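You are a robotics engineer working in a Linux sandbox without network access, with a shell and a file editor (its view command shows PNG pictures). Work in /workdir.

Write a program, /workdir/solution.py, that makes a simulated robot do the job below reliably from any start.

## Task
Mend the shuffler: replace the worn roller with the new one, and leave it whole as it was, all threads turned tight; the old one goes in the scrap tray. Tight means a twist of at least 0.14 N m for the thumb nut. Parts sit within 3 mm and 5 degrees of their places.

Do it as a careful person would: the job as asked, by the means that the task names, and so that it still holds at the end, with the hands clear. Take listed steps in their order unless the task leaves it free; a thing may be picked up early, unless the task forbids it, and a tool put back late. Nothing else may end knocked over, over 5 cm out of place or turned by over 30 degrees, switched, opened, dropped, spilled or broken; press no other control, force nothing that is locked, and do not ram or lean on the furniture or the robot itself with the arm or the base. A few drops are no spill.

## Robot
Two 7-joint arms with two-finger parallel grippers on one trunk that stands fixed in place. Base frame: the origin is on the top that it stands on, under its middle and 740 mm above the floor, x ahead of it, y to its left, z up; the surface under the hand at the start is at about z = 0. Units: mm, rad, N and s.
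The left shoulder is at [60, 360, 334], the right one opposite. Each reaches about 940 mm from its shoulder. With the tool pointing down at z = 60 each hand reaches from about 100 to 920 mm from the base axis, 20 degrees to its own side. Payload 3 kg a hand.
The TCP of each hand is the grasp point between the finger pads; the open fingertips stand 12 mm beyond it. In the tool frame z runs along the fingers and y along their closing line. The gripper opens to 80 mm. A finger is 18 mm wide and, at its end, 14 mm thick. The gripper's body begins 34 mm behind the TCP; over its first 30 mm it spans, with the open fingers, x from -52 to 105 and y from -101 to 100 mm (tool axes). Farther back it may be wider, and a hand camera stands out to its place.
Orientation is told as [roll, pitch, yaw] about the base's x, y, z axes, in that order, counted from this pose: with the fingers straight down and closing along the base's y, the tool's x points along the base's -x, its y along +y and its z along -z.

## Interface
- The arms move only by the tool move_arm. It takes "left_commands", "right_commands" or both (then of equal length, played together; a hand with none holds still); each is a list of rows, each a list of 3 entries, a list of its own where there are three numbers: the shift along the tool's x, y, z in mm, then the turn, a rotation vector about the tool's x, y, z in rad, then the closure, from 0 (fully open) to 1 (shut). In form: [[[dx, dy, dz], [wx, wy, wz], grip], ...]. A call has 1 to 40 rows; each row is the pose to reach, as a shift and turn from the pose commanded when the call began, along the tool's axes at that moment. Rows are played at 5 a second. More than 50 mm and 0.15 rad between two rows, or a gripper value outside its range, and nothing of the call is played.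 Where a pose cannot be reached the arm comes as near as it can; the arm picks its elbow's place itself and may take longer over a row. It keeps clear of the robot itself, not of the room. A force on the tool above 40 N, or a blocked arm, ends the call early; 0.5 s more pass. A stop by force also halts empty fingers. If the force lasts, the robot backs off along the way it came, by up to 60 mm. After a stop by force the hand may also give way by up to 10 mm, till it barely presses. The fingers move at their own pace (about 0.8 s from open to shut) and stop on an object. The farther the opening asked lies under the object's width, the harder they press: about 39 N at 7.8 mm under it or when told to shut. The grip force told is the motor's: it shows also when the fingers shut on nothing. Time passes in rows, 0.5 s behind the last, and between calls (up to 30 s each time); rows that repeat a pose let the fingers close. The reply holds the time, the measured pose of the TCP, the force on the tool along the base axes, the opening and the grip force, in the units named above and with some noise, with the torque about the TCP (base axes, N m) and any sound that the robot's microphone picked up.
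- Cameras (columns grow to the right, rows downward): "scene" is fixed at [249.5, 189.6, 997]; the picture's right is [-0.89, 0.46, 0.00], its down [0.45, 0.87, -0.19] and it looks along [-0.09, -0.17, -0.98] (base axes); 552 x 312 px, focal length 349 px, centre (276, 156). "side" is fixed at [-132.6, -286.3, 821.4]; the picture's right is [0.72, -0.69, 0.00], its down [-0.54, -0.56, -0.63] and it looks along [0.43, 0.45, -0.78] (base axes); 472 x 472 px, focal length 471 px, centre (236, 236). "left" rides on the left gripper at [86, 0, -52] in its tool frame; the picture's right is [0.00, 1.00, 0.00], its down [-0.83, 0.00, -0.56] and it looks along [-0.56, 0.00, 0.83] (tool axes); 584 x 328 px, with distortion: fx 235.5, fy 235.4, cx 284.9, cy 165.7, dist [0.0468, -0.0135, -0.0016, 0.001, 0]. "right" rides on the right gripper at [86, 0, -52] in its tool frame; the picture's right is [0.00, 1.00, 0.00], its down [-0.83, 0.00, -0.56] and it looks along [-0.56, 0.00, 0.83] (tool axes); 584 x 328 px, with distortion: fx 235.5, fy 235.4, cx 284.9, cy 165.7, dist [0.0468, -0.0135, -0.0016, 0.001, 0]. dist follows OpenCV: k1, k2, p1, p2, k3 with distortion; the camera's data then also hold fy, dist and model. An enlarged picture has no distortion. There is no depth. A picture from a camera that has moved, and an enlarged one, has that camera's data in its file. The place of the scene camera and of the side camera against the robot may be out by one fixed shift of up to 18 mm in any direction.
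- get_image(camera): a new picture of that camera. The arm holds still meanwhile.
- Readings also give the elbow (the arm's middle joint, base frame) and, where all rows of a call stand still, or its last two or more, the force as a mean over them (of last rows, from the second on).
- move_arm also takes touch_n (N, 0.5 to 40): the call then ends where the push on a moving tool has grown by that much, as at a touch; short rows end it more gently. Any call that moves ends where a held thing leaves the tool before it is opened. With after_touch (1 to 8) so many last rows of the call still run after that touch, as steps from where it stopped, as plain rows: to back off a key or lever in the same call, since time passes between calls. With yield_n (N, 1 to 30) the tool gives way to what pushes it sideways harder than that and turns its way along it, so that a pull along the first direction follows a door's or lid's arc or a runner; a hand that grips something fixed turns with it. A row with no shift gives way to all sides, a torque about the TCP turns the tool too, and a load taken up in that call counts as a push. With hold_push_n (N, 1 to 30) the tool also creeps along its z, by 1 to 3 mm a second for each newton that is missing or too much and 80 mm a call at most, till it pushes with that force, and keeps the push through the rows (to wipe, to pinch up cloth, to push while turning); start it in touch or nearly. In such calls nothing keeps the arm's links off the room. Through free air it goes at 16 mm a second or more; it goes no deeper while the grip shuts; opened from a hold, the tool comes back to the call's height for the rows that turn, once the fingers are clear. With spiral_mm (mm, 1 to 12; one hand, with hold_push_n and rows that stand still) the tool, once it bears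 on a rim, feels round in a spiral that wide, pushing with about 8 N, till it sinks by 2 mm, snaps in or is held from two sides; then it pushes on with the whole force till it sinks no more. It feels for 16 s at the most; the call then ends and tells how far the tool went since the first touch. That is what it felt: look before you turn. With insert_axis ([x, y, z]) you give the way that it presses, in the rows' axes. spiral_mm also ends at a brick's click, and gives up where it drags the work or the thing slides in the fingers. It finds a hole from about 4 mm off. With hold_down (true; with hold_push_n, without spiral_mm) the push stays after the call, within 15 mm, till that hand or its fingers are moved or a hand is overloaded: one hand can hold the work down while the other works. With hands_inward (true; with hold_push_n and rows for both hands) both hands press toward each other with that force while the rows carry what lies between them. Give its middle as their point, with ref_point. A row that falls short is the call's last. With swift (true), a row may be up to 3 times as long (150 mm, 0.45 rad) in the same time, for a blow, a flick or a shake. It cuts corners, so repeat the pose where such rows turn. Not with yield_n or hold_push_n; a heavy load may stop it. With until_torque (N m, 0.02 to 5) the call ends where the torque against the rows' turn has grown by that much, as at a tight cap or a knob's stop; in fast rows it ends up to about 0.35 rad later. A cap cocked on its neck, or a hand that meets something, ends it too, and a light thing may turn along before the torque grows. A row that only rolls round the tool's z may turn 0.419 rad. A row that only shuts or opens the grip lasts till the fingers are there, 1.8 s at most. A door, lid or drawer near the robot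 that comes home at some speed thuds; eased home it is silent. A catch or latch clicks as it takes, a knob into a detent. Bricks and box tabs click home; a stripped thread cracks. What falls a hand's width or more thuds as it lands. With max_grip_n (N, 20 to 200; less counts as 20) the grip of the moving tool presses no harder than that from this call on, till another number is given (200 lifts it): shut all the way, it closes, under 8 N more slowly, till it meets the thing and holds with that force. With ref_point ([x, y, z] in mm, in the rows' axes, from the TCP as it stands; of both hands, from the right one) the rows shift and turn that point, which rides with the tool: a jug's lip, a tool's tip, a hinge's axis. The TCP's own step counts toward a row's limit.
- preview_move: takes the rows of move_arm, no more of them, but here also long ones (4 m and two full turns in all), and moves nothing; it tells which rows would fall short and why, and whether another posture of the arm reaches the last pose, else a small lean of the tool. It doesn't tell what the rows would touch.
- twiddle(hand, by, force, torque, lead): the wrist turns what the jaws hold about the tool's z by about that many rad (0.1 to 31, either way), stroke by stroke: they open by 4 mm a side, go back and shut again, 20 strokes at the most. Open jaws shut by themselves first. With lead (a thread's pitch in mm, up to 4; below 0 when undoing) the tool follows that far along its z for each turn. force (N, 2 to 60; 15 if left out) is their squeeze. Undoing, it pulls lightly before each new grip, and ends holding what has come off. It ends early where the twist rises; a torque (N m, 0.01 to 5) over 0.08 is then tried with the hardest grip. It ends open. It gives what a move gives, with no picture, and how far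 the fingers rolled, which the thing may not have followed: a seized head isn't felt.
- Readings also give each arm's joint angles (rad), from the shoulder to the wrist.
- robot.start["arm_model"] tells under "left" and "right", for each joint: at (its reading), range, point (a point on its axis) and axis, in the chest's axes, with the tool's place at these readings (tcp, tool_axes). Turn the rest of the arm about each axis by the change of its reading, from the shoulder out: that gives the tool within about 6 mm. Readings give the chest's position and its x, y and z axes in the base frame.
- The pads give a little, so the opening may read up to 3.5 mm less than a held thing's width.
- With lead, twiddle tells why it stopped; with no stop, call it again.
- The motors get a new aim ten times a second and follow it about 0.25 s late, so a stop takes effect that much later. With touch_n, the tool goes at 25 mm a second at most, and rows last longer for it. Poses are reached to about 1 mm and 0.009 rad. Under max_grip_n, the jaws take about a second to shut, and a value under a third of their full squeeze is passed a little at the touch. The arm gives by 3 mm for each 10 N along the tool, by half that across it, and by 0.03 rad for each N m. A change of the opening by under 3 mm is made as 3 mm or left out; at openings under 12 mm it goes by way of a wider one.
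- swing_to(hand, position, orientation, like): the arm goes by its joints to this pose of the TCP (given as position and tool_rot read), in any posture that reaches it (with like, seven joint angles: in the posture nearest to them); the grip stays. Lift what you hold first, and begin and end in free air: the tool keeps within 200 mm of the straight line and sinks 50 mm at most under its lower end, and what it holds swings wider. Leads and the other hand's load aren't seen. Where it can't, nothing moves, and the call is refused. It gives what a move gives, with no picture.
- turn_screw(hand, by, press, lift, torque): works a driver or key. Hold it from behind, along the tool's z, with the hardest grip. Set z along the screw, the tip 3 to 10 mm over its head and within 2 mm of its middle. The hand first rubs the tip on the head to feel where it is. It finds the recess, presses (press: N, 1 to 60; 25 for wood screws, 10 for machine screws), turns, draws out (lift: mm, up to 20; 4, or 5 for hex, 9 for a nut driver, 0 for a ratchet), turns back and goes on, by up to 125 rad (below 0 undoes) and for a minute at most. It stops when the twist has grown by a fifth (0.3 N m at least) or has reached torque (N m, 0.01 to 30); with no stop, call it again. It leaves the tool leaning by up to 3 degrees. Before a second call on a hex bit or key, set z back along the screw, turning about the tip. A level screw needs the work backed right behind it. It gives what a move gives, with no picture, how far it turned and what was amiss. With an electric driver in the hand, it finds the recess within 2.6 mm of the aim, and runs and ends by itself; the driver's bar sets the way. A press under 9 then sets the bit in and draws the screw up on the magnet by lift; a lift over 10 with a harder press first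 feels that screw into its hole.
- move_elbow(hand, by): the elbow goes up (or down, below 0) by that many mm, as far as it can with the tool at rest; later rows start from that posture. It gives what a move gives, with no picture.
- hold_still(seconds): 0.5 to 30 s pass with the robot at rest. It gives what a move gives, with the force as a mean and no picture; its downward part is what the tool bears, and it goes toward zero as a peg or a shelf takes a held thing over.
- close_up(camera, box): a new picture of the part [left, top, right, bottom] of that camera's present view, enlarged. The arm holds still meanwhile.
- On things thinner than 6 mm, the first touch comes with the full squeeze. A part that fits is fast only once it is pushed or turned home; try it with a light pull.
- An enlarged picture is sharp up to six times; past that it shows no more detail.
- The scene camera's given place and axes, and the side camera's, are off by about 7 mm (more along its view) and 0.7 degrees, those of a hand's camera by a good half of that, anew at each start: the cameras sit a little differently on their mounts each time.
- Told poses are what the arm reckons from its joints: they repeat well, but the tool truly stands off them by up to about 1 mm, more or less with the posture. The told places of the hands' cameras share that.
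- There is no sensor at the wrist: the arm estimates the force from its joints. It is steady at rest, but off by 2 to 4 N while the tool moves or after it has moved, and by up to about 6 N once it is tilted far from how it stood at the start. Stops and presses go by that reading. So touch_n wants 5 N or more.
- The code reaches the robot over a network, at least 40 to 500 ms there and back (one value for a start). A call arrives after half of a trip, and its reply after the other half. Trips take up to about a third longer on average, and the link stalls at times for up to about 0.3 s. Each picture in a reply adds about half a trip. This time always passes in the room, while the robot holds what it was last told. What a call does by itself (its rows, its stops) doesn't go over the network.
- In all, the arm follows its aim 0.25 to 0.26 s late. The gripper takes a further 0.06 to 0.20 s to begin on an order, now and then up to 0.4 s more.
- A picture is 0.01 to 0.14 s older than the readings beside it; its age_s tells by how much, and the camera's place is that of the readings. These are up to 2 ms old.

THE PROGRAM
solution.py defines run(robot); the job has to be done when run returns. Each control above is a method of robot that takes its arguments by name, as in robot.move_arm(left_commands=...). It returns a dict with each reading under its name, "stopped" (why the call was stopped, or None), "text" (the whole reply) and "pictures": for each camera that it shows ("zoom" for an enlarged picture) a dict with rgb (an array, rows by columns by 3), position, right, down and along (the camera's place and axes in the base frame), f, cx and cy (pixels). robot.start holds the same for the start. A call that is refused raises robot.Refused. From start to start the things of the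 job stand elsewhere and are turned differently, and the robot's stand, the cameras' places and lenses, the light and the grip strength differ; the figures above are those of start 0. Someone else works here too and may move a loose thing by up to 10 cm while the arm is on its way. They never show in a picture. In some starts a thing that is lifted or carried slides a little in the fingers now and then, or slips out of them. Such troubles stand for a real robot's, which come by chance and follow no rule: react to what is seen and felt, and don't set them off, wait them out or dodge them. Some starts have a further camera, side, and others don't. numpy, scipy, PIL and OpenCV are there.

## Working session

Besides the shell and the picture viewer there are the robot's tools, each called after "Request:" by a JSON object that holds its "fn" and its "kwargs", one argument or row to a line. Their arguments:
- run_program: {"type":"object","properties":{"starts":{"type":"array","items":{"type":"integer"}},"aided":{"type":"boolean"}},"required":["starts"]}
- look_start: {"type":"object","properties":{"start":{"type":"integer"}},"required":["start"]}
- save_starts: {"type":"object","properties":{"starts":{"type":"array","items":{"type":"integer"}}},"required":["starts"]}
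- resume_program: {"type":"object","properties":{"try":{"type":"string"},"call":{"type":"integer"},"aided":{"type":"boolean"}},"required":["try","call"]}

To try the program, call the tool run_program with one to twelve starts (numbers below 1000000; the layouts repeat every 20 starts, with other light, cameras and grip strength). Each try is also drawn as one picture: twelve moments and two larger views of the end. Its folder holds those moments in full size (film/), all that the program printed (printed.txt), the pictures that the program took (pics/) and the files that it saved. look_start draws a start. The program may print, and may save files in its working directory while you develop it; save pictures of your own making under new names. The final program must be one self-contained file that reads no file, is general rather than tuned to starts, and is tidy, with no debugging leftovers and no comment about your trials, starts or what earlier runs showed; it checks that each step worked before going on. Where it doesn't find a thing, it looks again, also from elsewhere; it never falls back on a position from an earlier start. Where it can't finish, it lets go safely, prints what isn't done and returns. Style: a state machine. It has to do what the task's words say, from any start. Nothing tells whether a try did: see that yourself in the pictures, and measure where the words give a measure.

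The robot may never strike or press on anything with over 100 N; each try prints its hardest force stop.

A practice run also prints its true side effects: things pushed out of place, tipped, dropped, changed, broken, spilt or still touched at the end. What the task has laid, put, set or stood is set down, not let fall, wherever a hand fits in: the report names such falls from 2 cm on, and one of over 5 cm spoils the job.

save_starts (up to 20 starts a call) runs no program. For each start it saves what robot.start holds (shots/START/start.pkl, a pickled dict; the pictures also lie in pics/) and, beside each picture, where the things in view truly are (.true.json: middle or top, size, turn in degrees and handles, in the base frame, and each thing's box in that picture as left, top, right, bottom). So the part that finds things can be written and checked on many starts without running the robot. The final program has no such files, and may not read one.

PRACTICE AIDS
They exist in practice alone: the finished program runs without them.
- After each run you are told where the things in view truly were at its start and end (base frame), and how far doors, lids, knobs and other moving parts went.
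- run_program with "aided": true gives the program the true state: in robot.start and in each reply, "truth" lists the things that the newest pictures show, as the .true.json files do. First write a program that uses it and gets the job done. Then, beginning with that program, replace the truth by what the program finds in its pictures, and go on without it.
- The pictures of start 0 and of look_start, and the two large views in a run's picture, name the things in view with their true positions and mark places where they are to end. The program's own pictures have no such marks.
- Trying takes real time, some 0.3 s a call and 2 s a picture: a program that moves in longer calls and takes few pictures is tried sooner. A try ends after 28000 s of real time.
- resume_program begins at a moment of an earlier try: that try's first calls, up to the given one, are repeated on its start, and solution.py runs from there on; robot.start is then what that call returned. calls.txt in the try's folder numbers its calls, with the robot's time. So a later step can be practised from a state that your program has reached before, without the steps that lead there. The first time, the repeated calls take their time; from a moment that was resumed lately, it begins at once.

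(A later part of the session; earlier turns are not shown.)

```bash
cd /workdir && cat src/c_arm.py src/d_world.py
```

```text
# ---------------------------------------------------------------- the arm

# A stance is the tool's [x, y, z, roll, pitch, yaw] as the robot tells it, with the yaw unwrapped.
TOOL_DOWN = pose(turn=np.pi * Y)
OPENING = 80.0
YAW_RANGE = (-1.95, 3.5)


class Retry(Exception):
    """A step did not work out; the state is entered again."""


class Slipped(Retry):
    """What the hand held has left it."""


def tool_at(stance):
    return pose(stance[:3], Rotation.from_euler("xyz", stance[3:]).as_rotvec()) @ TOOL_DOWN


def raised(stance, by):
    return stance + np.r_[0, 0, by, 0, 0, 0]


def backed(stance, by):
    return stance - np.r_[by * tool_at(stance)[:3, 2], 0, 0, 0]


def between(stances, step, turn):
    """Stances along straight lines through the given ones, without the first."""
    out = []
    for a, b in zip(stances, stances[1:]):
        count = int(max(length((b - a)[:3]) / step, np.abs((b - a)[3:]).sum() / turn)) + 1
        out += [a + (b - a) * k / count for k in range(1, count + 1)]
    return out


class Arm:
    """One arm and its last readings. Moves are made from where the tool was last measured."""

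    def __init__(self, robot, side):
        self.robot, self.side, self.reply = robot, side, robot.start
        self.shoulder = np.array(robot.start["arm_model"][side]["point"][1]) + robot.start["chest position"]
        self.closure = 0.0

    def read(self, name):
        return np.array(self.reply[f"{self.side}_{name}"], float)

    @property
    def width(self):
        return float(self.read("grip_width"))

    @property
    def stance(self):
        stance = np.r_[self.read("position"), self.read("tool_rot")]
        yaw = self.bearing(stance) - self.read("joint angles")[6]
        stance[5] = yaw + wrap(stance[5] - yaw)
        return stance

    @property
    def place(self):
        return tool_at(self.stance)

    def bearing(self, point):
        return np.arctan2(point[1] - self.shoulder[1], point[0] - self.shoulder[0])

    def stance_for(self, tool):
        """The stance of this tool pose, or None where the wrist can't turn so far or the arm folds too tightly."""
        stance = np.r_[tool[:3, 3], Rotation.from_matrix((tool @ TOOL_DOWN)[:3, :3]).as_euler("xyz")]
        middle = self.bearing(stance) + np.mean(YAW_RANGE)
        stance[5] = middle + wrap(stance[5] - middle)
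        along = tool[:3, 2]
        inward = self.shoulder - (stance[:3] - 207 * along)
        wrist = inward - 88 * unit(inward - along * (inward @ along))
        if abs(stance[5] - middle) > np.ptp(YAW_RANGE) / 2 or not 225 < length(wrist) < 700:
            return None
        return stance

    def call(self, name, **arguments):
        self.reply = getattr(self.robot, name)(**arguments)
        return self.reply["stopped"]

    def rows(self, stances):
        here = inverse(self.place)
        twists = [twist_of(here @ tool_at(stance)) for stance in stances]
        return [[twist[:3].tolist(), twist[3:].tolist(), self.closure] for twist in twists]

    def play(self, rows, **options):
        return self.call("move_arm", **{f"{self.side}_commands": rows}, **options)

    def reaches(self, stances):
        rows = self.rows(between([self.stance] + list(stances), 250, 0.8))
        return "fall short" not in self.robot.preview_move(**{f"{self.side}_commands": rows})["text"]

    def move(self, stances, step=45.0, rest=1, **options):
        """Go through the stances. Tells why the arm stopped early, or None."""
        todo = between([self.stance] + list(stances), step, 0.14)
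        todo += todo[-1:] * rest
        while todo:
            stopped = self.play(self.rows(todo[:40]), **options)
            if stopped or length((self.stance - todo[:40][-1])[:3]) > 12:
                return stopped or "the arm fell short"
            todo = todo[40:]
        return None

    def open_to(self, width):
        self.closure = float(np.clip(1 - width / OPENING, 0, 1))
        return self.play([[[0, 0, 0], [0, 0, 0], self.closure]] * 2)

    def settle(self):
        return self.call("hold_still", seconds=0.5)


# ---------------------------------------------------------------- what is known of the things

class Thing:
    """A part. Its pose is told in the frame of its carrier: another thing, the arm, or the table (None)."""

    def __init__(self, name, solids, key=None, carrier=None, local=None, level=0.0):
        self.name, self.key, self.level = name, key, level
        self.carrier, self.local = carrier, local
        self.shape(solids)

    def shape(self, solids):
        self.solids = solids
        corners = edge_points(solids, 10)
        step = max(3.0, np.ptp(corners, axis=0).max() / 30)
        top, colours = top_view(solids, step)
        self.cloud = np.vstack([edge_points(solids, step), top[colours != "table"]])

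    @property
    def known(self):
        return self.local is not None and getattr(self.carrier, "known", True)

    @property
    def place(self):
        return self.local if self.carrier is None else self.carrier.place @ self.local

    def put(self, place, carrier=None):
        self.carrier = carrier
        self.local = place if carrier is None else inverse(carrier.place) @ place


CAMERA_TILT = 0.598
HUB = np.array([340.0, 20.0])
LOOKOUTS = [(320, -120, 1.3), (320, 130, 1.3), (360, 260, 0.3), (380, -260, 2.2), (430, 400, 1.3), (250, 20, 0.3)]


class Worker:
    """The right arm with its camera: looks, measures, and moves clear of what it knows."""

    def __init__(self, robot):
        self.robot, self.arm = robot, Arm(robot, "right")
        self.things = []
        self.gains, self.mount = np.ones(3), np.eye(4)
        self.lens = Picture(robot.start["pictures"]["right"], self.gains)
        self.told_camera = inverse(self.arm.place) @ self.lens.told
        self.stand = edge_points(STAND, 12)
        self.stand = np.vstack([self.stand] + [self.stand[self.stand[:, 2] == 0] + z * Z for z in range(20, 400, 20)])
        self.stand = self.stand[(self.stand[:, 2] < 100) | (self.stand[:, 1] > 200)]

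    # ------------------------------------------------------------ keeping clear

    @property
    def held(self):
        return next((thing for thing in self.things if thing.carrier is self.arm), None)

    def parts(self, without=()):
        return [(thing.solids, thing.place) for thing in self.things
                if thing.known and thing not in without and thing.carrier is not self.arm]

    def hand_parts(self, tool, without=()):
        parts = [(fingers(self.arm.width), tool)]
        if self.held and self.held not in without:
            parts.append((self.held.solids, tool @ self.held.local))
        return parts

    def obstacles(self, without=()):
        return np.vstack([self.stand] + [apply(thing.place, thing.cloud) for thing in self.things
                                         if thing.known and thing not in without and thing.carrier is not self.arm])

    def clear(self, stances, obstacles, margin, width=None, load=True):
        """Whether fingers and load keep this margin from the obstacles and the table, and the hand 6 mm more."""
        tips = fingers(self.arm.width if width is None else width)
        if self.held and load:
            tips = tips + placed(self.held.solids, self.held.local)
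        groups = [(solids, edge_points(solids, 40), need) for solids, need in ((HAND, margin + 6), (tips, margin))]
        for stance in stances:
            tool = tool_at(stance)
            near = apply(inverse(tool), obstacles[length(obstacles - stance[:3]) < 300])
            for solids, corners, need in groups:
                inside = np.all((near > corners.min(axis=0) - 40) & (near < corners.max(axis=0) + 40), axis=1)
                if apply(tool, corners)[:, 2].min() < need or gap(solids, near[inside]) < need:
                    return False
        return True

    def route(self, goal, onward=()):
        """A clear way up, across and down to the goal from which the arm also reaches the onward stances."""
        start, obstacles = self.arm.stance, self.obstacles()
        base, previews = max(start[2], goal[2]), 0
        for rise, swerve in ((0, 0), (30, 0), (60, 0), (100, 0), (60, 120), (150, 0), (150, 160), (240, 0), (240, 160)):
            up, over = raised(start, base + rise - start[2]), raised(goal, base + rise - goal[2])
            for stance in (up, over):
                stance[:2] += unit(HUB - stance[:2]) * min(swerve, length(HUB - stance[:2]))
            path = [up, over, goal]
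            if (self.clear(between([up, over], 20, 0.2), obstacles, 10)
                    and self.clear(between([over, goal], 15, 0.2), obstacles, 3)
                    and (not swerve or self.clear(between([start, up], 15, 0.2), obstacles, 3))
                    and (previews == 0 or swerve)):
                previews += 1
                if self.arm.reaches(path + list(onward)):
                    return path
        return None

    def go(self, stances, **options):
        stopped = self.arm.move(stances, **options)
        self.check_load()
        if stopped:
            raise Retry(f"the arm stopped on its way: {stopped}")

    def check_load(self):
        if self.held and (self.arm.width < self.held_width - 4 or "left the" in (self.arm.reply["stopped"] or "")):
            thing = self.held
            thing.put(thing.place)
            raise Slipped(thing)

    def visit(self, options, tries=30):
        """Go to the first of the options that can be reached. Each is a list of stances, of which only the
        first is gone to, and anything that the caller wants back."""
        for stances, tag in itertools.islice(options, tries):
            path = self.route(stances[0], stances[1:])
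            if path:
                self.go(path)
                return stances, tag
        raise Retry("there is no clear way there")

    # ------------------------------------------------------------ looking

    def camera_at(self, tool):
        """The hand camera's geometry with the tool at this pose."""
        self.lens.camera = tool @ self.told_camera @ self.mount
        return self.lens

    def snap(self, points=None, margin=0.0):
        """A picture of the hand camera, enlarged on these points if any are given."""
        self.arm.settle()
        lens = self.camera_at(self.arm.place)
        low, high = np.zeros(2), lens.size
        if points is not None:
            pixels, depth = lens.project(points)
            border = margin * lens.f / max(depth.min(), 50)
            low = np.clip(pixels.min(axis=0) - border, 0, lens.size - 60)
            high = np.clip(pixels.max(axis=0) + border, low + 60, lens.size)
        reply = self.robot.close_up(camera="right", box=[int(v) for v in (*low, *high)])
        return Picture(reply["pictures"]["zoom"], self.gains, self.mount)

    def lookout(self, x, y, yaw):
        stance = np.array([x, y, 480, 0, 0.4, yaw])
        stance[:3] -= tool_at(stance)[:3, :3] @ self.told_camera[:3, 3]
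        self.visit([([stance], None)])
        return self.snap()

    def fixed_views(self):
        """Pictures of the cameras that stand in the room."""
        for name, raw in self.robot.start["pictures"].items():
            if name not in ("left", "right"):
                raw = self.robot.close_up(camera=name, box=[0, 0, *raw["rgb"].shape[1::-1]])["pictures"]["zoom"]
                yield Picture(raw, white_balance(Picture(raw, 1.0)))

    def viewpoints(self, points, subject, distance, yaw, taken):
        """Stances from which the camera sees the points, best first: near this yaw, away from those taken."""
        middle, obstacles, options = points.mean(axis=0), self.obstacles(), []
        for turn, pitch, ahead, aside, further in itertools.product(
                np.arange(-8, 8) * np.pi / 8, (0, 0.35, -0.3, 0.65), (0.3, 0.05), (0, 0.5, -0.5), (1, 1.4)):
            crowding = sum(max(0, 1.5 - abs(wrap(yaw + turn - other))) for other in taken)
            cost = 0.4 * abs(turn) + 2 * crowding + 1.5 * abs(pitch) + 2 * (0.3 - ahead) + abs(aside) + 2 * further
            options.append((cost, yaw + turn, pitch, ahead, aside, further))
        for _, turn, pitch, ahead, aside, further in sorted(options):
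            tool = tool_at(np.array([0, 0, 0, 0, pitch, turn]))
            sight = unit(np.array([-np.sin(CAMERA_TILT - ahead), aside, np.cos(CAMERA_TILT - ahead)]))
            tool[:3, 3] = middle - apply(tool, self.told_camera[:3, 3] + further * distance * sight)
            stance = self.arm.stance_for(tool)
            if stance is None or not self.clear([stance], obstacles, 10):
                continue
            lens = self.camera_at(tool)
            hidden = cast(self.parts(subject) + self.hand_parts(tool) + [(STAND, np.eye(4))], lens.eye, points - lens.eye)[0]
            if np.mean(lens.shows(lens.project(points)[0], 8) & (hidden > 0.95)) > 0.75:
                yield [stance], None

    def family(self, thing):
        return [thing] + [other for other in self.things if other.carrier is thing]

    def model(self, thing):
        """The thing's solids together with those of what it carries."""
        return thing.solids + [solid for other in self.family(thing)[1:] for solid in placed(other.solids, other.local)]

    def key_of(self, thing):
        colours = {solid.colour for solid in self.model(thing)}
        return "red" if "red" in colours else thing.key

    def focus(self, thing):
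        """Points on the thing that a picture of it should show."""
        cloud = thing.cloud[length(thing.cloud[:, :2]) < 90]
        cloud = cloud[cloud[:, 2] > cloud[:, 2].max() - 30]
        return apply(thing.place, cloud[::len(cloud) // 60 + 1])

    def fit_thing(self, thing, pictures, guess, **options):
        others = self.parts(self.family(thing)) + self.hand_parts(self.arm.place)
        return fit(pictures, self.model(thing), guess, others=others, **options)

    def spot(self, thing, picture):
        """Search one picture for a thing that stands on the table."""
        others = self.parts(self.family(thing))
        found, score = search([picture], self.model(thing), self.key_of(thing), others, thing.level)
        return (found, score) if score > 0.45 else (None, 0.0)

    def find(self, thing):
        """Look all over the table for the thing, until a picture shows it."""
        thing.local = None
        lookouts = (self.lookout(*spot) for spot in LOOKOUTS)
        for picture in itertools.chain(itertools.islice(lookouts, 3), self.fixed_views(), lookouts):
            found, _ = self.spot(thing, picture)
            if found is not None:
                return thing.put(found)
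        raise Retry(f"the {thing.name} is not to be seen")

    def measure(self, thing, yaw=None, views=2):
        """Measure a thing from several sides. Gives the pictures."""
        size = np.ptp(self.focus(thing), axis=0)[:2].max()
        pictures, taken = [], []
        for misses in itertools.count():
            if misses > 3:
                raise Retry(f"the {thing.name} could not be measured")
            while len(pictures) < views:
                wanted = self.arm.stance[5] if yaw is None else yaw + (len(pictures) < views - 1) * 0.01
                self.visit(self.viewpoints(self.focus(thing), self.family(thing), 135 + 0.4 * size, wanted, taken))
                taken.append(self.arm.stance[5])
                picture = self.snap(self.focus(thing), 12)
                if not self.confirm(thing, pictures, picture):
                    pictures = []
                    self.recover(thing)
                    break
                pictures.append(picture)
            else:
                return pictures

    def confirm(self, thing, pictures, picture):
        """Whether the new picture shows the thing where it was; if so its pose is refined with it."""
        spread = thing.spread
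        found, share, _ = self.fit_thing(thing, [picture], thing.place, spread=spread)
        moved = length(apply(found @ inverse(thing.place), self.focus(thing)) - self.focus(thing)).max()
        if share < 0.45 or (pictures and moved > 2.5):
            return False
        if pictures:
            found, _, _ = self.fit_thing(thing, pictures + [picture], found, spread=spread, reaches=(2, 1, 1))
        thing.put(found, thing.carrier)
        return True

    def recover(self, thing):
        """A thing is not where it was: find it anew, or that which carries it."""
        if thing.carrier is not None:
            self.measure(thing.carrier)
            return
        found, _ = self.spot(thing, self.snap())
        if found is None:
            self.find(thing)
        else:
            thing.put(found)
```

View /workdir/start0/pics/000_scene.png

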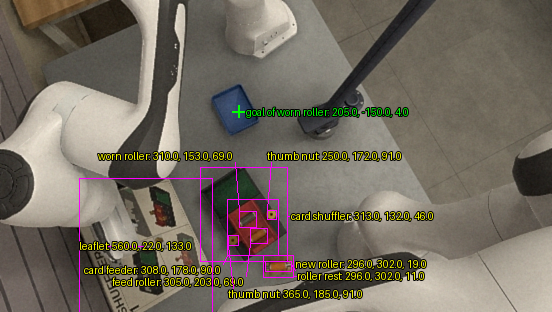

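```bash
cd /workdir && cat tl.py && cat base.py && ls runs && cat ex8.py | head -80
```

```text
import pickle,glob,sys,json
exec(open('/workdir/src/a_model.py').read()+open('/workdir/src/b_vision.py').read())
np.set_printoptions(precision=2,suppress=True,linewidth=200)
def ld(f): return pickle.load(open(f,'rb'))
def und(raw):
    if 'dist' not in raw: return raw
    K=np.array([[raw['f'],0,raw['cx']-.5],[0,raw['fy'],raw['cy']-.5],[0,0,1]]);K2=K.copy();K2[1,1]=K[0,0]
    r=dict(raw); r['rgb']=cv2.undistort(raw['rgb'],K,raw['dist'],None,K2); return r
def overlay(pic,parts,others=(),sc=2,reach=1.5):
    im=cv2.resize((np.clip(pic.rgb,0,1)**.7*255).astype('u1')[...,::-1],None,fx=sc,fy=sc,interpolation=cv2.INTER_CUBIC).copy()
    for k,(solids,T) in enumerate(parts):
        oth=list(others)+parts[:k]+parts[k+1:]
        P,N,w=edge_marks(pic,solids,T,oth,reach,1.5)
        if not len(P): continue
        m=(apply(inverse(pic.camera)@T,P)*N).sum(1)
        u=pic.project(apply(T,P))[0]
        for a,ww,mm in zip(u,w,m):
            c=(255,0,255) if ww<.3 else (0,255,0) if abs(mm)<.3 else (0,255,255) if abs(mm)<.7 else (255,128,0)
            cv2.circle(im,tuple(int(x) for x in np.round(((a+.5)*sc-.5)*8)),8,c,-1,cv2.LINE_AA,3)
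    return im
def grid(ims,nc,out='/workdir/v/a.png'):
    H=max(i.shape[0] for i in ims);W=max(i.shape[1] for i in ims); nr=-(-len(ims)//nc)
    M=np.zeros((nr*H,nc*W,3),np.uint8)
    for k,i in enumerate(ims): M[k//nc*H:k//nc*H+i.shape[0],k%nc*W:k%nc*W+i.shape[1]]=i
    cv2.imwrite(out,M)
def show(T): return np.r_[T[:3,3],np.degrees(Rotation.from_matrix(T[:3,:3]).as_euler('xyz'))]
def truths(s):
    th={}
    for f in sorted(glob.glob(f'/workdir/shots/{s%20}/pics/*.true.json')):
        for t in json.load(open(f))['things']:
            th[t['name']]=t
    return th
def tpose(t,z=0): 
    c=t.get('centre',t.get('top')); return upright(c[0],c[1],z,np.radians(t['yaw']))
import copy
def geomfit(build,par,sets,rounds,fixed=(),sig=3.0,verbose=True,pin=False):
    """build(par)->dict name->solids. sets: list of dict(key=mountkey, groups=[dict(pics,model,T,spread)])"""
    names=[k for k in par if k not in fixed]; par0=dict(par)
    keys=sorted({g['key'] for g in sets}); mounts=geomfit.mounts
    for k in keys: mounts.setdefault(k,np.eye(4))
    n=len(names)+6*len(keys)+6*len(sets)
    for g in sets: g.setdefault('T0',g['T'])
    for reach in rounds:
        models=build(par); alts=[build({**par,k:par[k]+.01}) for k in names]
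        A=[];b=[];W=[];cnt=0
        for gi,g in enumerate(sets):
            sol=models[g['model']]; T=g['T']; hit=[]
            for pic in g['pics']:
                pic.camera=pic.told@mounts[g['key']]
                P,N,w=edge_marks(pic,sol,T,g.get('others',()),reach,g.get('step',2.))
                if not len(P): continue
                view=inverse(pic.camera)@T; seen=apply(view,P); No=N@view[:3,:3]; miss=(seen*N).sum(1)
                J=np.zeros((len(P),n),'f4')
                d=np.array([np.abs(s.distance(apply(inverse(s.frame),P))+0.)+ (1e3 if s.colour=='plain' else 0) - s.inset(No@s.frame[:3,:3])*.7 + 3*np.abs(((apply(inverse(s.frame),P)*(No@s.frame[:3,:3])).sum(1)-supp(s,No)))  for s in sol]); own=d.argmin(0)
                for j,alt in enumerate(alts):
                    for si,(s,s2) in enumerate(zip(sol,alt[g['model']])):
                        m=own==si
                        if m.any() and (s.fillet!=s2.fillet or np.abs(s.half-s2.half).max()>0 or np.abs(s.frame-s2.frame).max()>0):
                            loc=apply(inverse(s.frame),P[m])/s.half
                            J[m,j]=(((apply(s2.frame,loc*s2.half)-P[m])*No[m]).sum(1)-s2.inset(No[m]@s.frame[:3,:3])+s.inset(No[m]@s.frame[:3,:3]))/.01
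                o=len(names)+6*keys.index(g['key']); J[:,o:o+6]=np.c_[-N,-np.cross(seen,N)]
                o=len(names)+6*len(keys)+6*gi; J[:,o:o+6]=np.c_[No,np.cross(P,No)]
                A.append(J);b.append(miss);W.append(w); hit.append((w>.3)&(np.abs(miss)<.5))
            g['share']=np.mean(np.concatenate(hit))
        A=np.vstack(A).astype(float);b=np.concatenate(b);W=np.concatenate(W)
        firm=1/np.r_[[sig]*len(names),np.tile([1e-4]*3+[1e-7]*3 if pin else [3.5,3.5,5.5,.005,.005,.005],len(keys)),np.concatenate([g['spread'] for g in sets])]**2
        st=np.r_[[par[k]-par0[k] for k in names],np.concatenate([twist_of(mounts[k])*(not pin) for k in keys]),np.concatenate([twist_of(inverse(g['T0'])@g['T']) for g in sets])]
        x=np.zeros(n)
        for it in range(4):
            r=b+A@x; t=W/(1+(r/(.35*reach))**2)**2*.1/.3**2
            H=A.T@(A*t[:,None])+np.diag(firm); x=-np.linalg.solve(H,A.T@(t*b)+firm*st)
        for j,k in enumerate(names): par[k]+=x[j]
        for j,k in enumerate(keys): o=len(names)+6*j; mounts[k]=mounts[k]@pose(x[o:o+3],x[o+3:o+6])
        for j,g in enumerate(sets): o=len(names)+6*len(keys)+6*j; g['T']=g['T']@pose(x[o:o+3],x[o+3:o+6])
        r=b+A@x
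        if verbose: print('reach',reach,'med',np.median(np.abs(r[W>.3])).round(3),'share',np.mean((W>.3)&(np.abs(r)<.5)).round(3))
    sd=np.sqrt(np.diag(np.linalg.inv(H)))
    print(' '.join(f'{k}={par[k]:.2f}({sd[j]:.2f})' for j,k in enumerate(names)))
    for g in sets:
        for pic in g['pics']: pic.camera=pic.told@mounts[g['key']]
geomfit.mounts={}
def supp(s,No):
    n=No@s.frame[:3,:3]
    if isinstance(s,Cylinder): return s.radius*length(n[:,:2])+s.half[2]*np.abs(n[:,2])-s.inset(n)
    return np.abs(n)@s.half-s.inset(n)

R0=np.diag([-1.,1,-1])
def toolof(raw):
    T=np.eye(4); T[:3,:3]=Rotation.from_euler('xyz',raw['tool'][1]).as_matrix()@R0; T[:3,3]=raw['tool'][0]; return T
def wire(im,pic,solids,T,sc=1.5,step=.7):
    for s in solids:
        F=T@s.frame; P=apply(F,s.outline(apply(inverse(F),pic.eye),step)[0])
        for a in pic.project(P)[0]:
            if np.abs(a).max()<5000: cv2.circle(im,tuple(int(x) for x in (a+.5)*sc),0,(0,0,255),-1)
    return im
import numpy as np, cv2, pickle
from scipy.spatial.transform import Rotation as Rot
R0=np.diag([-1.,1,-1])
def rpy2R(r): return Rot.from_euler('xyz',r).as_matrix()@R0
def R2rpy(R): return Rot.from_matrix(R@R0).as_euler('xyz')
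def down(yaw,pitch=0,roll=0): return Rot.from_euler('z',yaw).as_matrix()@Rot.from_euler('xy',[roll,pitch]).as_matrix()@R0
class Arm:
    def __init__(s,robot,h):
        s.r=robot; s.h=h; s.last=robot.start; s.grip=0. if robot.start[h+'_grip_width']>78 else 1.; s.sync()
    def sync(s):
        s.p=np.array(s.last[s.h+'_position'],float); s.R=rpy2R(s.last[s.h+'_tool_rot'])
    def show(s,tag=''):
        o=s.last;h=s.h
        print(tag,'t',o['t'],'p',o[h+'_position'],'rot',o[h+'_tool_rot'],'F',o[h+'_ft_force'],'T',o[h+'_torque'],'w',o[h+'_grip_width'],o[h+'_gripper_force'],'stop',o['stopped'],'| cmd',np.round(s.p,1))
    def go(s,p=None,R=None,grip=None,step=45,ang=0.14,hold=0,tag='',**kw):
        p=s.p if p is None else np.array(p,float); R=s.R if R is None else R
        if grip is not None: s.grip=grip
        d=s.R.T@(p-s.p); w=Rot.from_matrix(s.R.T@R).as_rotvec()
        n=int(max(1,np.ceil(np.linalg.norm(d)/step),np.ceil(np.linalg.norm(w)/ang)))
        rows=[[list(d*k/n),list(w*k/n),s.grip] for k in range(1,n+1)]
        rows+=[rows[-1]]*hold
        s.last=s.r.move_arm(**{s.h+'_commands':rows},**kw)
        s.p,s.R=p,R
        extra=s.last['text'].split('chest axes')[-1].split('\n')[1:]
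        if extra: print('   >>',extra)
        if s.last['stopped'] or 'short' in s.last['text']: s.sync()
        s.show(tag)
        return s.last
    def meas(s): return np.array(s.last[s.h+'_position'],float),rpy2R(s.last[s.h+'_tool_rot'])
    def fine(s,p,R=None,n=3,tol=0.25):
        R=s.R if R is None else R; p=np.array(p,float)
        for k in range(n):
            m,Rm=s.meas()
            if np.linalg.norm(m-p)<tol and Rot.from_matrix(R@Rm.T).magnitude()<0.004: break
            s.go(s.p+p-m,R@Rm.T@s.R,tag='fine')
        print('      err',np.round(s.meas()[0]-p,2))
    def call(s,name,**kw):
        s.last=getattr(s.r,name)(hand=s.h,**kw); s.sync(); s.show(name); print('   >>',s.last['text'].split('chest axes')[-1].split('\n')[1:],s.last[s.h+'_joint angles'],s.last[s.h+'_elbow']); return s.last
def truth(o,name): return [t for t in o['truth'] if t['name']==name]
def save(pic,name):
    cv2.imwrite(name+'.png',pic['rgb'][...,::-1]); pickle.dump(pic,open(name+'.pkl','wb'))
def frame(t):
    a=np.radians(t['yaw']); c=np.array(t.get('centre',t.get('top')),float)
    M=Rot.from_euler('z',a).as_matrix()
    return lambda x,y,z: np.array([c[0],c[1],0])+M@[x,y,z]
def view(A,target,yaw,dist,pitch=0,v=0.45):
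    R=down(yaw,pitch)
    d=np.array([-np.sin(0.6-v*0),0,np.cos(0.6)]); a=0.598-v
    d=np.array([-np.sin(a),0,np.cos(a)])
    cam=np.array(target)-R@d*dist
    return cam-R@np.array([86,0,-52.]),R
def proj(pic,P):
    d=np.array(P)-pic['position']; z=d@pic['along']
    return np.array([pic['cx']+pic['f']*(d@pic['right'])/z,pic['cy']+pic['f']*(d@pic['down'])/z])
def zoom(A,target,half,name):
    cam=A.p+A.R@np.array([86,0,-52.]); pic=dict(position=cam,right=A.R@[0,1,0],down=A.R@[-.8265,0,-.563],along=A.R@[-.563,0,.8265],f=235.5,cx=284.9,cy=165.7)
    u=proj(pic,target); z=(np.array(target)-cam)@pic['along']; r=235.5*half/z
    b=[max(0,u[0]-r*1.3),max(0,u[1]-r),min(584,u[0]+r*1.3),min(328,u[1]+r)]
    o=A.r.close_up(camera=A.h,box=[int(x) for x in b]); pic=o['pictures']['zoom']; pic['tool']=(A.last[A.h+'_position'],A.last[A.h+'_tool_rot']); pic['truth']=o.get('truth'); save(pic,name)
def tr(o,names=('thumb nut','card shuffler','card feeder','new roller','worn roller','feed roller')):
    for t in o.get('truth',[]):
        if t['name'] in names: print('    ',t['name'],t['centre'],t['yaw'],t['tilt'])
002_start0
003_start0
004_start0
005_start0
006_start0
007_start0
008_start0
009_start0
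010_start1
010_start10
010_start12
010_start14
010_start15
010_start16
010_start18
010_start3
010_start4
010_start7
010_start8
010_start9
011_start15
011_start16
011_start18
011_start3
011_start4
011_start7
import re
def prev(A,poses):
    rows=[]
    for p,Rm,*w in poses:
        rows.append([list(A.R.T@(np.array(p)-A.p)),list(Rot.from_matrix(A.R.T@Rm).as_rotvec()),0.5])
    t=A.r.preview_move(**{A.h+'_commands':rows})['text']
    if 'every row' in t: return 'OK'
    m=re.search(r'short: row ([\d, ]+)\(row \d+: (.*?); short by ([\d.]+) mm and ([\d.]+)',t)
    if not m: return t[:80]
    why={'the arm would meet the other arm':'arm',"the arm would meet the robot's body":'body','the arm is stretched':'far'}.get(m[2],m[2])
    return m[1].replace(' ','')+':'+why+':'+str(int(float(m[3])))+('*' if 'another posture' in t else '')
def run(robot):
    import builtins
    log=open('log.txt','w')
    Arm.show=lambda s,tag='':print(tag,s.last[s.h+'_position'],s.last[s.h+'_joint angles'],s.last[s.h+'_elbow'],s.last['stopped'],file=log)
    L=Arm(robot,'left'); R=Arm(robot,'right')
    T={t['name']:t for t in robot.start['truth']}
    L.go(np.r_[L.p[:2],400]);L.go([420,560,400],down(0.5)); L.go([250,720,400],down(1.1))
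    L.go([60,770,400],down(1.57)); L.go([-140,710,400],down(2.1))
    R.go(np.r_[R.p[:2],400]); R.go([430,-400,400],down(0.3))
    o=robot.get_image(camera='scene'); p=o['pictures']['scene']; save(p,'scene')
    T.update({t['name']:t for t in o['truth']})
    nr=T['new roller']; c=np.array(nr['centre'])+[0,0,6]
    def table(A):
        for flip in (90,270,0,180):
            yaw=np.radians(nr['yaw']+flip)
            for roll in (-0.22,0,0.22) if flip%180 else (0,):
                out=[]
                for pit in (-0.3,0,0.3,0.5,0.7,0.85):
                    Rm=down(yaw,pit,roll); cc=c+[0,0,0 if flip%180 else 10]
                    out.append('%14s'%prev(A,[(cc-Rm[:,2]*60+[60,-30,60],Rm),(cc-Rm[:,2]*50,Rm),(cc,Rm)]))
                print(A.h[0],'%4d %5.2f'%(nr['yaw']+flip,roll),*out,file=log)
    R.go([380,50,300],down(1.3)); table(R)
    R.go([430,-400,400],down(0.3))
    L.go([60,770,400],down(1.57)); L.go([250,720,400],down(1.1)); L.go([420,560,400],down(0.5)); L.go([420,350,350],down(0))
    table(L)
    log.close()
```

```bash
cd /workdir && cat ex5.py ex6.py | head -150; ls runs/007_start0 runs/009_start0 | head -80
```

```text
def run(robot):
    R=Arm(robot,'right'); R.grip=0.55
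    F=frame(dict(yaw=-83.2,centre=[306.4,177.2,90]))
    y=np.radians(186.8)
    R.go(F(-54.5,0,150),down(y))
    R.go(F(-54.5,0,96),hold=1)
    save(robot.get_image(camera='right')['pictures']['right'],'f0')
    R.go(grip=1,max_grip_n=40,hold=4)
    save(robot.get_image(camera='right')['pictures']['right'],'f1')
    R.go(R.p+[0,0,20],step=4,touch_n=12)
    o=robot.get_image(camera='right');save(o['pictures']['right'],'f2');tr(o)
    R.go(R.p+[0,0,50])
    R.go([390,-200,160])
    o=robot.get_image(camera='right');save(o['pictures']['right'],'f3');tr(o)
    R.go([390,-200,30])
    R.go([390,-200,15],step=3,touch_n=5)
    R.go(grip=0.55,hold=3)
    R.go(R.p+[0,0,150])
    o=robot.get_image(camera='right');save(o['pictures']['right'],'f4');tr(o)
    k=0
    for yaw,pitch,dist in [(186,0,170),(141,-0.5,170),(96,0,170),(96,-0.6,170),(51,-0.5,170),(6,0,170)]:
        p,Rm=view(R,F(0,0,65),np.radians(yaw),dist,pitch,0.2)
        R.go(p,Rm,hold=1); zoom(R,F(0,0,65),75,f'g{k}'); k+=1
    tr(robot.get_image(camera='right'))
    R.go(F(25,0,120),down(y-np.pi),grip=0.52)
    R.go(F(25,0,74),hold=1,touch_n=8)
    save(robot.get_image(camera='right')['pictures']['right'],'f5')
    R.go(grip=1,max_grip_n=20,hold=4)
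    R.go(R.p+[0,0,20],step=4,touch_n=12)
    zoom(R,R.p+[0,0,-10],45,'f6')
    R.go(R.p+[0,0,60])
    R.go([205,-150,150],down(np.radians(90)))
    zoom(R,[205,-150,10],80,'f7')
    R.go([205,-150,30])
    R.go([205,-150,15],step=3,touch_n=5)
    R.go(grip=0.55,hold=3)
    R.go(R.p+[0,0,150])
    zoom(R,[205,-150,10],80,'f8')
    k=0
    for yaw,pitch,dist in [(186,0,150),(141,-0.5,150),(96,0,150),(96,-0.6,150),(51,-0.5,150),(6,0,150)]:
        p,Rm=view(R,F(25,0,65),np.radians(yaw),dist,pitch,0.2)
        R.go(p,Rm,hold=1); zoom(R,F(25,0,65),50,f'i{k}'); k+=1
    tr(robot.get_image(camera='right'))
    k=0
    for yaw,pitch,dist in [(-22,0,230),(23,0,230),(68,0,230),(113,0,230),(158,0,200)]:
        p,Rm=view(R,[296,302,19],np.radians(yaw),dist,pitch,0.3)
        R.go(p,Rm,hold=1); zoom(R,[296,302,19],45,f'j{k}'); k+=1
def run(robot):
    R=Arm(robot,'right'); R.grip=0.55
    print(robot.start['right_joint angles'],robot.start['right_elbow'])
    F=frame(dict(yaw=-83.2,centre=[306.4,177.2,90]))
    y=np.radians(6.8)
    R.go([300,-80,200]); R.call('move_elbow',by=400)
    k=0
    for yaw,pitch,dist in [(186,0,150),(141,-0.5,150),(96,0,150),(96,-0.6,150),(51,-0.5,150),(6,0,150)]:
        p,Rm=view(R,F(25,0,65),np.radians(yaw),dist,pitch,0.2)
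        R.go(p,Rm,hold=1); zoom(R,F(25,0,65),50,f'i{k}'); k+=1
    k=0
    R.go(R.p+[0,0,50])
    for yaw,pitch,dist in [(23,0,230),(68,0,230),(113,0,230),(158,0,200)]:
        p,Rm=view(R,[296,302,19],np.radians(yaw),dist,pitch,0.3)
        R.go(p,Rm,hold=1); zoom(R,[296,302,19],45,f'j{k}'); k+=1
    R.go([296,302,80],down(np.radians(158)),grip=0.5); R.fine([296,302,80])
    zoom(R,[296,302,19],45,'j4')
    R.go([296,302,24]);R.fine([296,302,24],down(np.radians(158)))
    R.go(grip=1,max_grip_n=25,hold=2)
    zoom(R,R.p+[0,0,-5],50,'j5')
    R.go(R.p+[0,0,30],step=10)
    zoom(R,R.p+[0,0,-15],50,'j6')
    R.go(R.p+[0,0,80])
    Rm=down(y+np.pi)
    R.go(F(25,0,135),Rm); R.fine(F(25,0,135),Rm)
    o=robot.get_image(camera='right');save(o['pictures']['right'],'k0');tr(o)
    R.go(R.p+[0,0,-45]); R.fine(F(25,0,90),Rm)
    o=robot.get_image(camera='right');save(o['pictures']['right'],'k1');tr(o)
    R.go(R.p+[0,0,-19],step=2,touch_n=5)
    o=robot.get_image(camera='right');save(o['pictures']['right'],'k2');tr(o)
    R.go(grip=0.55,hold=3)
    R.go(R.p+[0,0,80])
    o=robot.get_image(camera='right');save(o['pictures']['right'],'k3');tr(o)
    G=frame(dict(yaw=-83.2,centre=[396.6,-254.2,90]))
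    R.go(G(-54.5,0,160),Rm)
    R.go(G(-54.5,0,21.5),Rm);R.fine(G(-54.5,0,21.5),Rm)
    R.go(grip=1,max_grip_n=60,hold=3)
    R.go(R.p+[0,0,150])
    R.go(F(-54.5,0,170));
    R.go(F(-54.5,0,113)); R.fine(F(-54.5,0,113),Rm)
    o=robot.get_image(camera='right');save(o['pictures']['right'],'k4');tr(o)
    R.go(R.p+[0,0,-19],step=2,touch_n=6)
    o=robot.get_image(camera='right');save(o['pictures']['right'],'k5');tr(o)
runs/007_start0:
calls.txt
f0.pkl
f0.png
f1.pkl
f1.png
f2.pkl
f2.png
f3.pkl
f3.png
f4.pkl
f4.png
f5.pkl
f5.png
f6.pkl
f6.png
f7.pkl
f7.png
f8.pkl
f8.png
film
film.png
g0.pkl
g0.png
g1.pkl
g1.png
g2.pkl
g2.png
g3.pkl
g3.png
g4.pkl
g4.png
g5.pkl
g5.png
i0.pkl
i0.png
i1.pkl
i1.png
i2.pkl
i2.png
i3.pkl
i3.png
i4.pkl
i4.png
i5.pkl
i5.png
j0.pkl
j0.png
j1.pkl
j1.png
j2.pkl
j2.png
j3.pkl
j3.png
j4.pkl
j4.png
pics
printed.txt
solution.py

runs/009_start0:
calls.txt
film
film.png
i0.pkl
i0.png
i1.pkl
i1.png
i2.pkl
i2.png
i3.pkl
i3.png
i4.pkl
i4.png
i5.pkl
i5.png
j0.pkl
j0.png
j1.pkl
j1.png
```

```bash
cd /workdir && cat runs/009_start0/printed.txt | cut -c1-220 | tail -30; cat ex3.py; cat ex4.py | head -60; tail -20 runs/006_start0/printed.txt | cut -c1-260
```

```text
     thumb nut [391.0, -40.0, 12.0] -84.0 0
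     worn roller [207.0, -144.0, 15.0] -1.0 11
 t 589.3 p [390.9, -200.2, 159.9] rot [-0.003, -0.002, -3.023] F [0.1, 1.8, 0.2] T [-0.35, 0.01, -0.04] w 36.0 0.0 stop None | cmd [ 390.1 -200.1  160. ]
 t 590.9 p [390.0, -200.3, 21.1] rot [0.002, -0.004, -3.023] F [2.7, 0.3, 0.4] T [-0.04, 0.52, 0.02] w 36.0 0.1 stop None | cmd [ 390.1 -200.1   21.5]
fine t 591.8 p [389.9, -200.3, 21.5] rot [-0.007, 0.004, -3.023] F [2.5, 0.5, 0.6] T [-0.06, 0.46, 0.07] w 36.0 0.0 stop None | cmd [ 390.3 -199.9   21.9]
fine t 592.8 p [390.5, -199.4, 21.3] rot [0.002, -0.004, -3.025] F [2.0, -0.3, -0.1] T [-0.1, 0.4, 0.12] w 36.0 0.0 stop None | cmd [ 390.5 -199.7   21.9]
fine t 593.8 p [389.8, -200.2, 21.2] rot [0.001, -0.002, -3.023] F [2.3, 0.5, 0.3] T [-0.15, 0.51, 0.03] w 36.0 0.0 stop None | cmd [ 390.2 -200.3   22.1]
      err [-0.35 -0.12 -0.3 ]
 t 595.6 p [390.3, -200.4, 21.2] rot [0.0, -0.002, -3.023] F [1.5, 0.1, 1.6] T [-0.06, 0.4, 0.0] w 11.9 39.1 stop None | cmd [ 390.2 -200.3   22.1]
 t 597.2 p [390.5, -200.8, 171.5] rot [0.002, 0.003, -3.023] F [0.7, -1.1, 1.6] T [-0.18, 0.42, -0.03] w 11.9 39.0 stop None | cmd [ 390.2 -200.3  172.1]
 t 600.1 p [299.9, 231.1, 169.8] rot [0.0, 0.003, -3.021] F [1.8, 0.0, 1.1] T [-0.1, 0.3, -0.03] w 11.9 38.9 stop None | cmd [299.9 231.3 170. ]
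 t 601.4 p [299.8, 231.1, 112.5] rot [0.0, 0.003, -3.023] F [3.0, 0.4, 0.7] T [-0.07, 0.4, -0.03] w 11.9 39.0 stop None | cmd [299.9 231.3 113. ]
fine t 602.4 p [299.7, 230.9, 113.4] rot [0.002, 0.003, -3.021] F [2.3, 0.1, 1.7] T [-0.06, 0.31, -0.07] w 11.9 39.2 stop None | cmd [300.1 231.5 113.5]
fine t 603.4 p [300.5, 231.9, 112.8] rot [-0.003, -0.004, -3.021] F [2.6, 0.2, 1.1] T [-0.08, 0.33, -0.13] w 11.9 38.7 stop None | cmd [300.3 231.9 113.1]
fine t 604.3 p [299.7, 230.9, 113.8] rot [0.0, 0.002, -3.021] F [2.4, 1.5, 1.8] T [-0.21, 0.45, -0.07] w 11.9 38.9 stop None | cmd [299.8 231.4 113.3]
      err [-0.25 -0.42  0.8 ]
     card shuffler [313.0, 124.0, 46.0] -82.0 0
     card feeder [306.0, 177.0, 108.0] -83.0 0
     feed roller [303.0, 195.0, 69.0] -82.0 11
     new roller [311.0, 153.0, 78.0] -83.0 11
     thumb nut [330.0, -60.0, 12.0] 96.0 0
     thumb nut [391.0, -40.0, 12.0] -84.0 0
   >> ["stopped in row 4 (right hand): the force on the tool changed by as much as was asked; the commanded pose now lies on the row's line, as far along as the tool got"]
 t 606.3 p [299.8, 231.1, 111.4] rot [0.007, -0.002, -3.021] F [2.4, 1.2, 2.8] T [-0.29, 0.39, -0.08] w 11.9 39.1 stop stopped in row 4 (right hand): the force on the tool changed by as much as was asked; the commanded p
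     card shuffler [313.0, 124.0, 46.0] -82.0 0
     card feeder [306.0, 177.0, 106.0] -83.0 1
     feed roller [303.0, 195.0, 69.0] -82.0 11
     new roller [311.0, 153.0, 78.0] -83.0 11
     thumb nut [330.0, -60.0, 12.0] 96.0 0
     thumb nut [391.0, -40.0, 12.0] -84.0 0
def run(robot):
    R=Arm(robot,'right'); R.grip=0.55
    for k in range(4):
        R.call('twiddle',by=-31,force=20,lead=-1.0)
        o=robot.get_image(camera='right'); tr(o); save(o['pictures']['right'],f'n{k}')
        if R.last['right_gripper_force']>5: break
def run(robot):
    R=Arm(robot,'right'); R.grip=1.0
    F=frame(dict(yaw=-84,centre=[308,178,90]))
    n=F(-0.7,58,0)
    zoom(R,R.p+[0,0,-10],35,'h0')
    R.go(R.p+[0,0,20],max_grip_n=20,hold=1)
    zoom(R,R.p+[0,0,-20],45,'h1')
    R.go(R.p+[0,0,30],down(np.radians(200)))
    R.go([390,-40,150],down(np.radians(96)))
    zoom(R,R.p+[0,0,-10],35,'h2')
    R.go([390,-40,32])
    R.go([390,-40,18],step=3,touch_n=5)
    print(R.last['text'])
    R.go(grip=0.55,hold=3)
    zoom(R,R.p+[0,0,-10],35,'h3')
    R.go(R.p+[0,0,60],hold=1)
    zoom(R,[390,-40,15],35,'h4')
    tr(robot.get_image(camera='right'))
    R.go([390,-40,160])
    n=F(-0.7,-58,0)
    R.go(n+[0,0,160])
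    R.go(n+[0,0,103],hold=1)
    for k in range(4):
        R.call('twiddle',by=-31,force=20,lead=-1.0)
        o=robot.get_image(camera='right'); tr(o)
        if R.last['right_gripper_force']>5: break
    R.grip=1
    R.go(R.p+[0,0,50],max_grip_n=20)
    R.go(None,down(np.radians(200)))
    R.go([330,-60,150],down(np.radians(96)))
    R.go([330,-60,32])
    R.go([330,-60,18],step=3,touch_n=5)
    R.go(grip=0.55,hold=3)
    R.go(R.p+[0,0,150],hold=1)
    k=0
    for yaw,pitch,dist in [(96,0,190),(51,-0.5,190),(6,0,190),(96,-0.6,190),(141,-0.5,190),(186,0,190),(231,0,190)]:
        p,Rm=view(R,F(0,0,80),np.radians(yaw),dist,pitch,0.2)
        R.go(p,Rm,hold=1); zoom(R,F(0,0,80),75,f'e{k}'); k+=1
    tr(robot.get_image(camera='right'))
 t 432.5 p [249.1, 169.8, 165.0] rot [-0.003, 0.0, -2.787] F [1.5, 0.6, 1.5] T [-0.26, 0.29, -0.11] w 20.9 19.1 stop None | cmd [249.4 169.7 164.6]
 t 436.1 p [330.6, -59.5, 150.4] rot [-0.002, 0.004, 1.682] F [0.0, 1.8, 0.6] T [-0.35, 0.12, -0.19] w 20.9 19.1 stop None | cmd [330. -60. 150.]
 t 437.5 p [330.5, -59.6, 31.7] rot [0.0, -0.002, 1.675] F [2.9, 1.8, 0.6] T [-0.22, 0.37, 0.02] w 20.9 19.2 stop None | cmd [330. -60.  32.]
 t 439.2 p [330.2, -59.2, 24.7] rot [0.002, -0.002, 1.675] F [1.2, 1.3, -0.3] T [-0.19, 0.09, 0.1] w 20.9 18.7 stop stopped in row 4 (right hand): the force on the tool changed by as much as was asked; the commanded pose now lies on the row's line, as far alon
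 t 440.9 p [330.2, -59.1, 24.7] rot [0.002, -0.002, 1.675] F [1.1, 1.2, -0.7] T [-0.19, 0.11, 0.11] w 36.0 0.0 stop None | cmd [330.2 -59.2  24.7]
 t 442.8 p [329.4, -59.5, 174.2] rot [0.002, -0.002, 1.675] F [1.1, 1.5, 0.0] T [-0.25, 0.25, 0.0] w 36.0 0.0 stop None | cmd [330.2 -59.2 174.7]
 t 445.0 p [306.0, 190.3, 203.2] rot [0.002, 0.0, 1.675] F [-0.1, 1.3, 0.4] T [-0.41, 0.06, -0.16] w 36.0 0.0 stop None | cmd [306.7 190.3 203.1]
 t 447.8 p [276.4, 140.6, 194.1] rot [0.0, -0.501, 0.892] F [0.3, 1.0, 1.1] T [-0.07, 0.07, -0.03] w 36.0 0.2 stop None | cmd [277.7 140.5 194. ]
 t 450.5 p [319.0, 179.2, 203.2] rot [-0.007, 0.0, 0.105] F [1.8, 0.1, 2.0] T [-0.16, 0.13, -0.24] w 36.0 0.1 stop None | cmd [320.3 179.3 203.1]
 t 454.3 p [314.0, 119.1, 188.9] rot [0.003, -0.599, 1.677] F [0.4, 0.8, 0.8] T [-0.06, 0.05, -0.12] w 36.0 0.0 stop None | cmd [314.2 119.  188.6]
 t 456.9 p [344.3, 147.3, 193.9] rot [0.0, -0.503, 2.463] F [0.6, 0.6, 2.1] T [-0.12, 0.01, 0.06] w 36.0 0.1 stop None | cmd [345.5 147.7 194. ]
 t 459.7 p [295.2, 177.0, 203.1] rot [0.004, 0.0, -3.03] F [1.1, 0.5, 1.5] T [-0.15, 0.19, -0.19] w 36.0 0.0 stop None | cmd [295.7 176.7 203.1]
 t 462.3 p [299.6, 168.5, 202.8] rot [0.0, 0.002, -2.248] F [2.1, 0.2, 0.4] T [-0.12, 0.31, -0.04] w 36.0 0.2 stop None | cmd [300.2 168.4 203.1]
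     card shuffler [312.0, 131.0, 46.0] -83.0 0
     card feeder [306.0, 177.0, 90.0] -83.0 0
     feed roller [303.0, 202.0, 69.0] -83.0 11
     new roller [296.0, 302.0, 19.0] -112.0 11
     thumb nut [330.0, -60.0, 12.0] 96.0 0
     thumb nut [391.0, -40.0, 12.0] -84.0 0
     worn roller [309.0, 152.0, 69.0] -83.0 11
```

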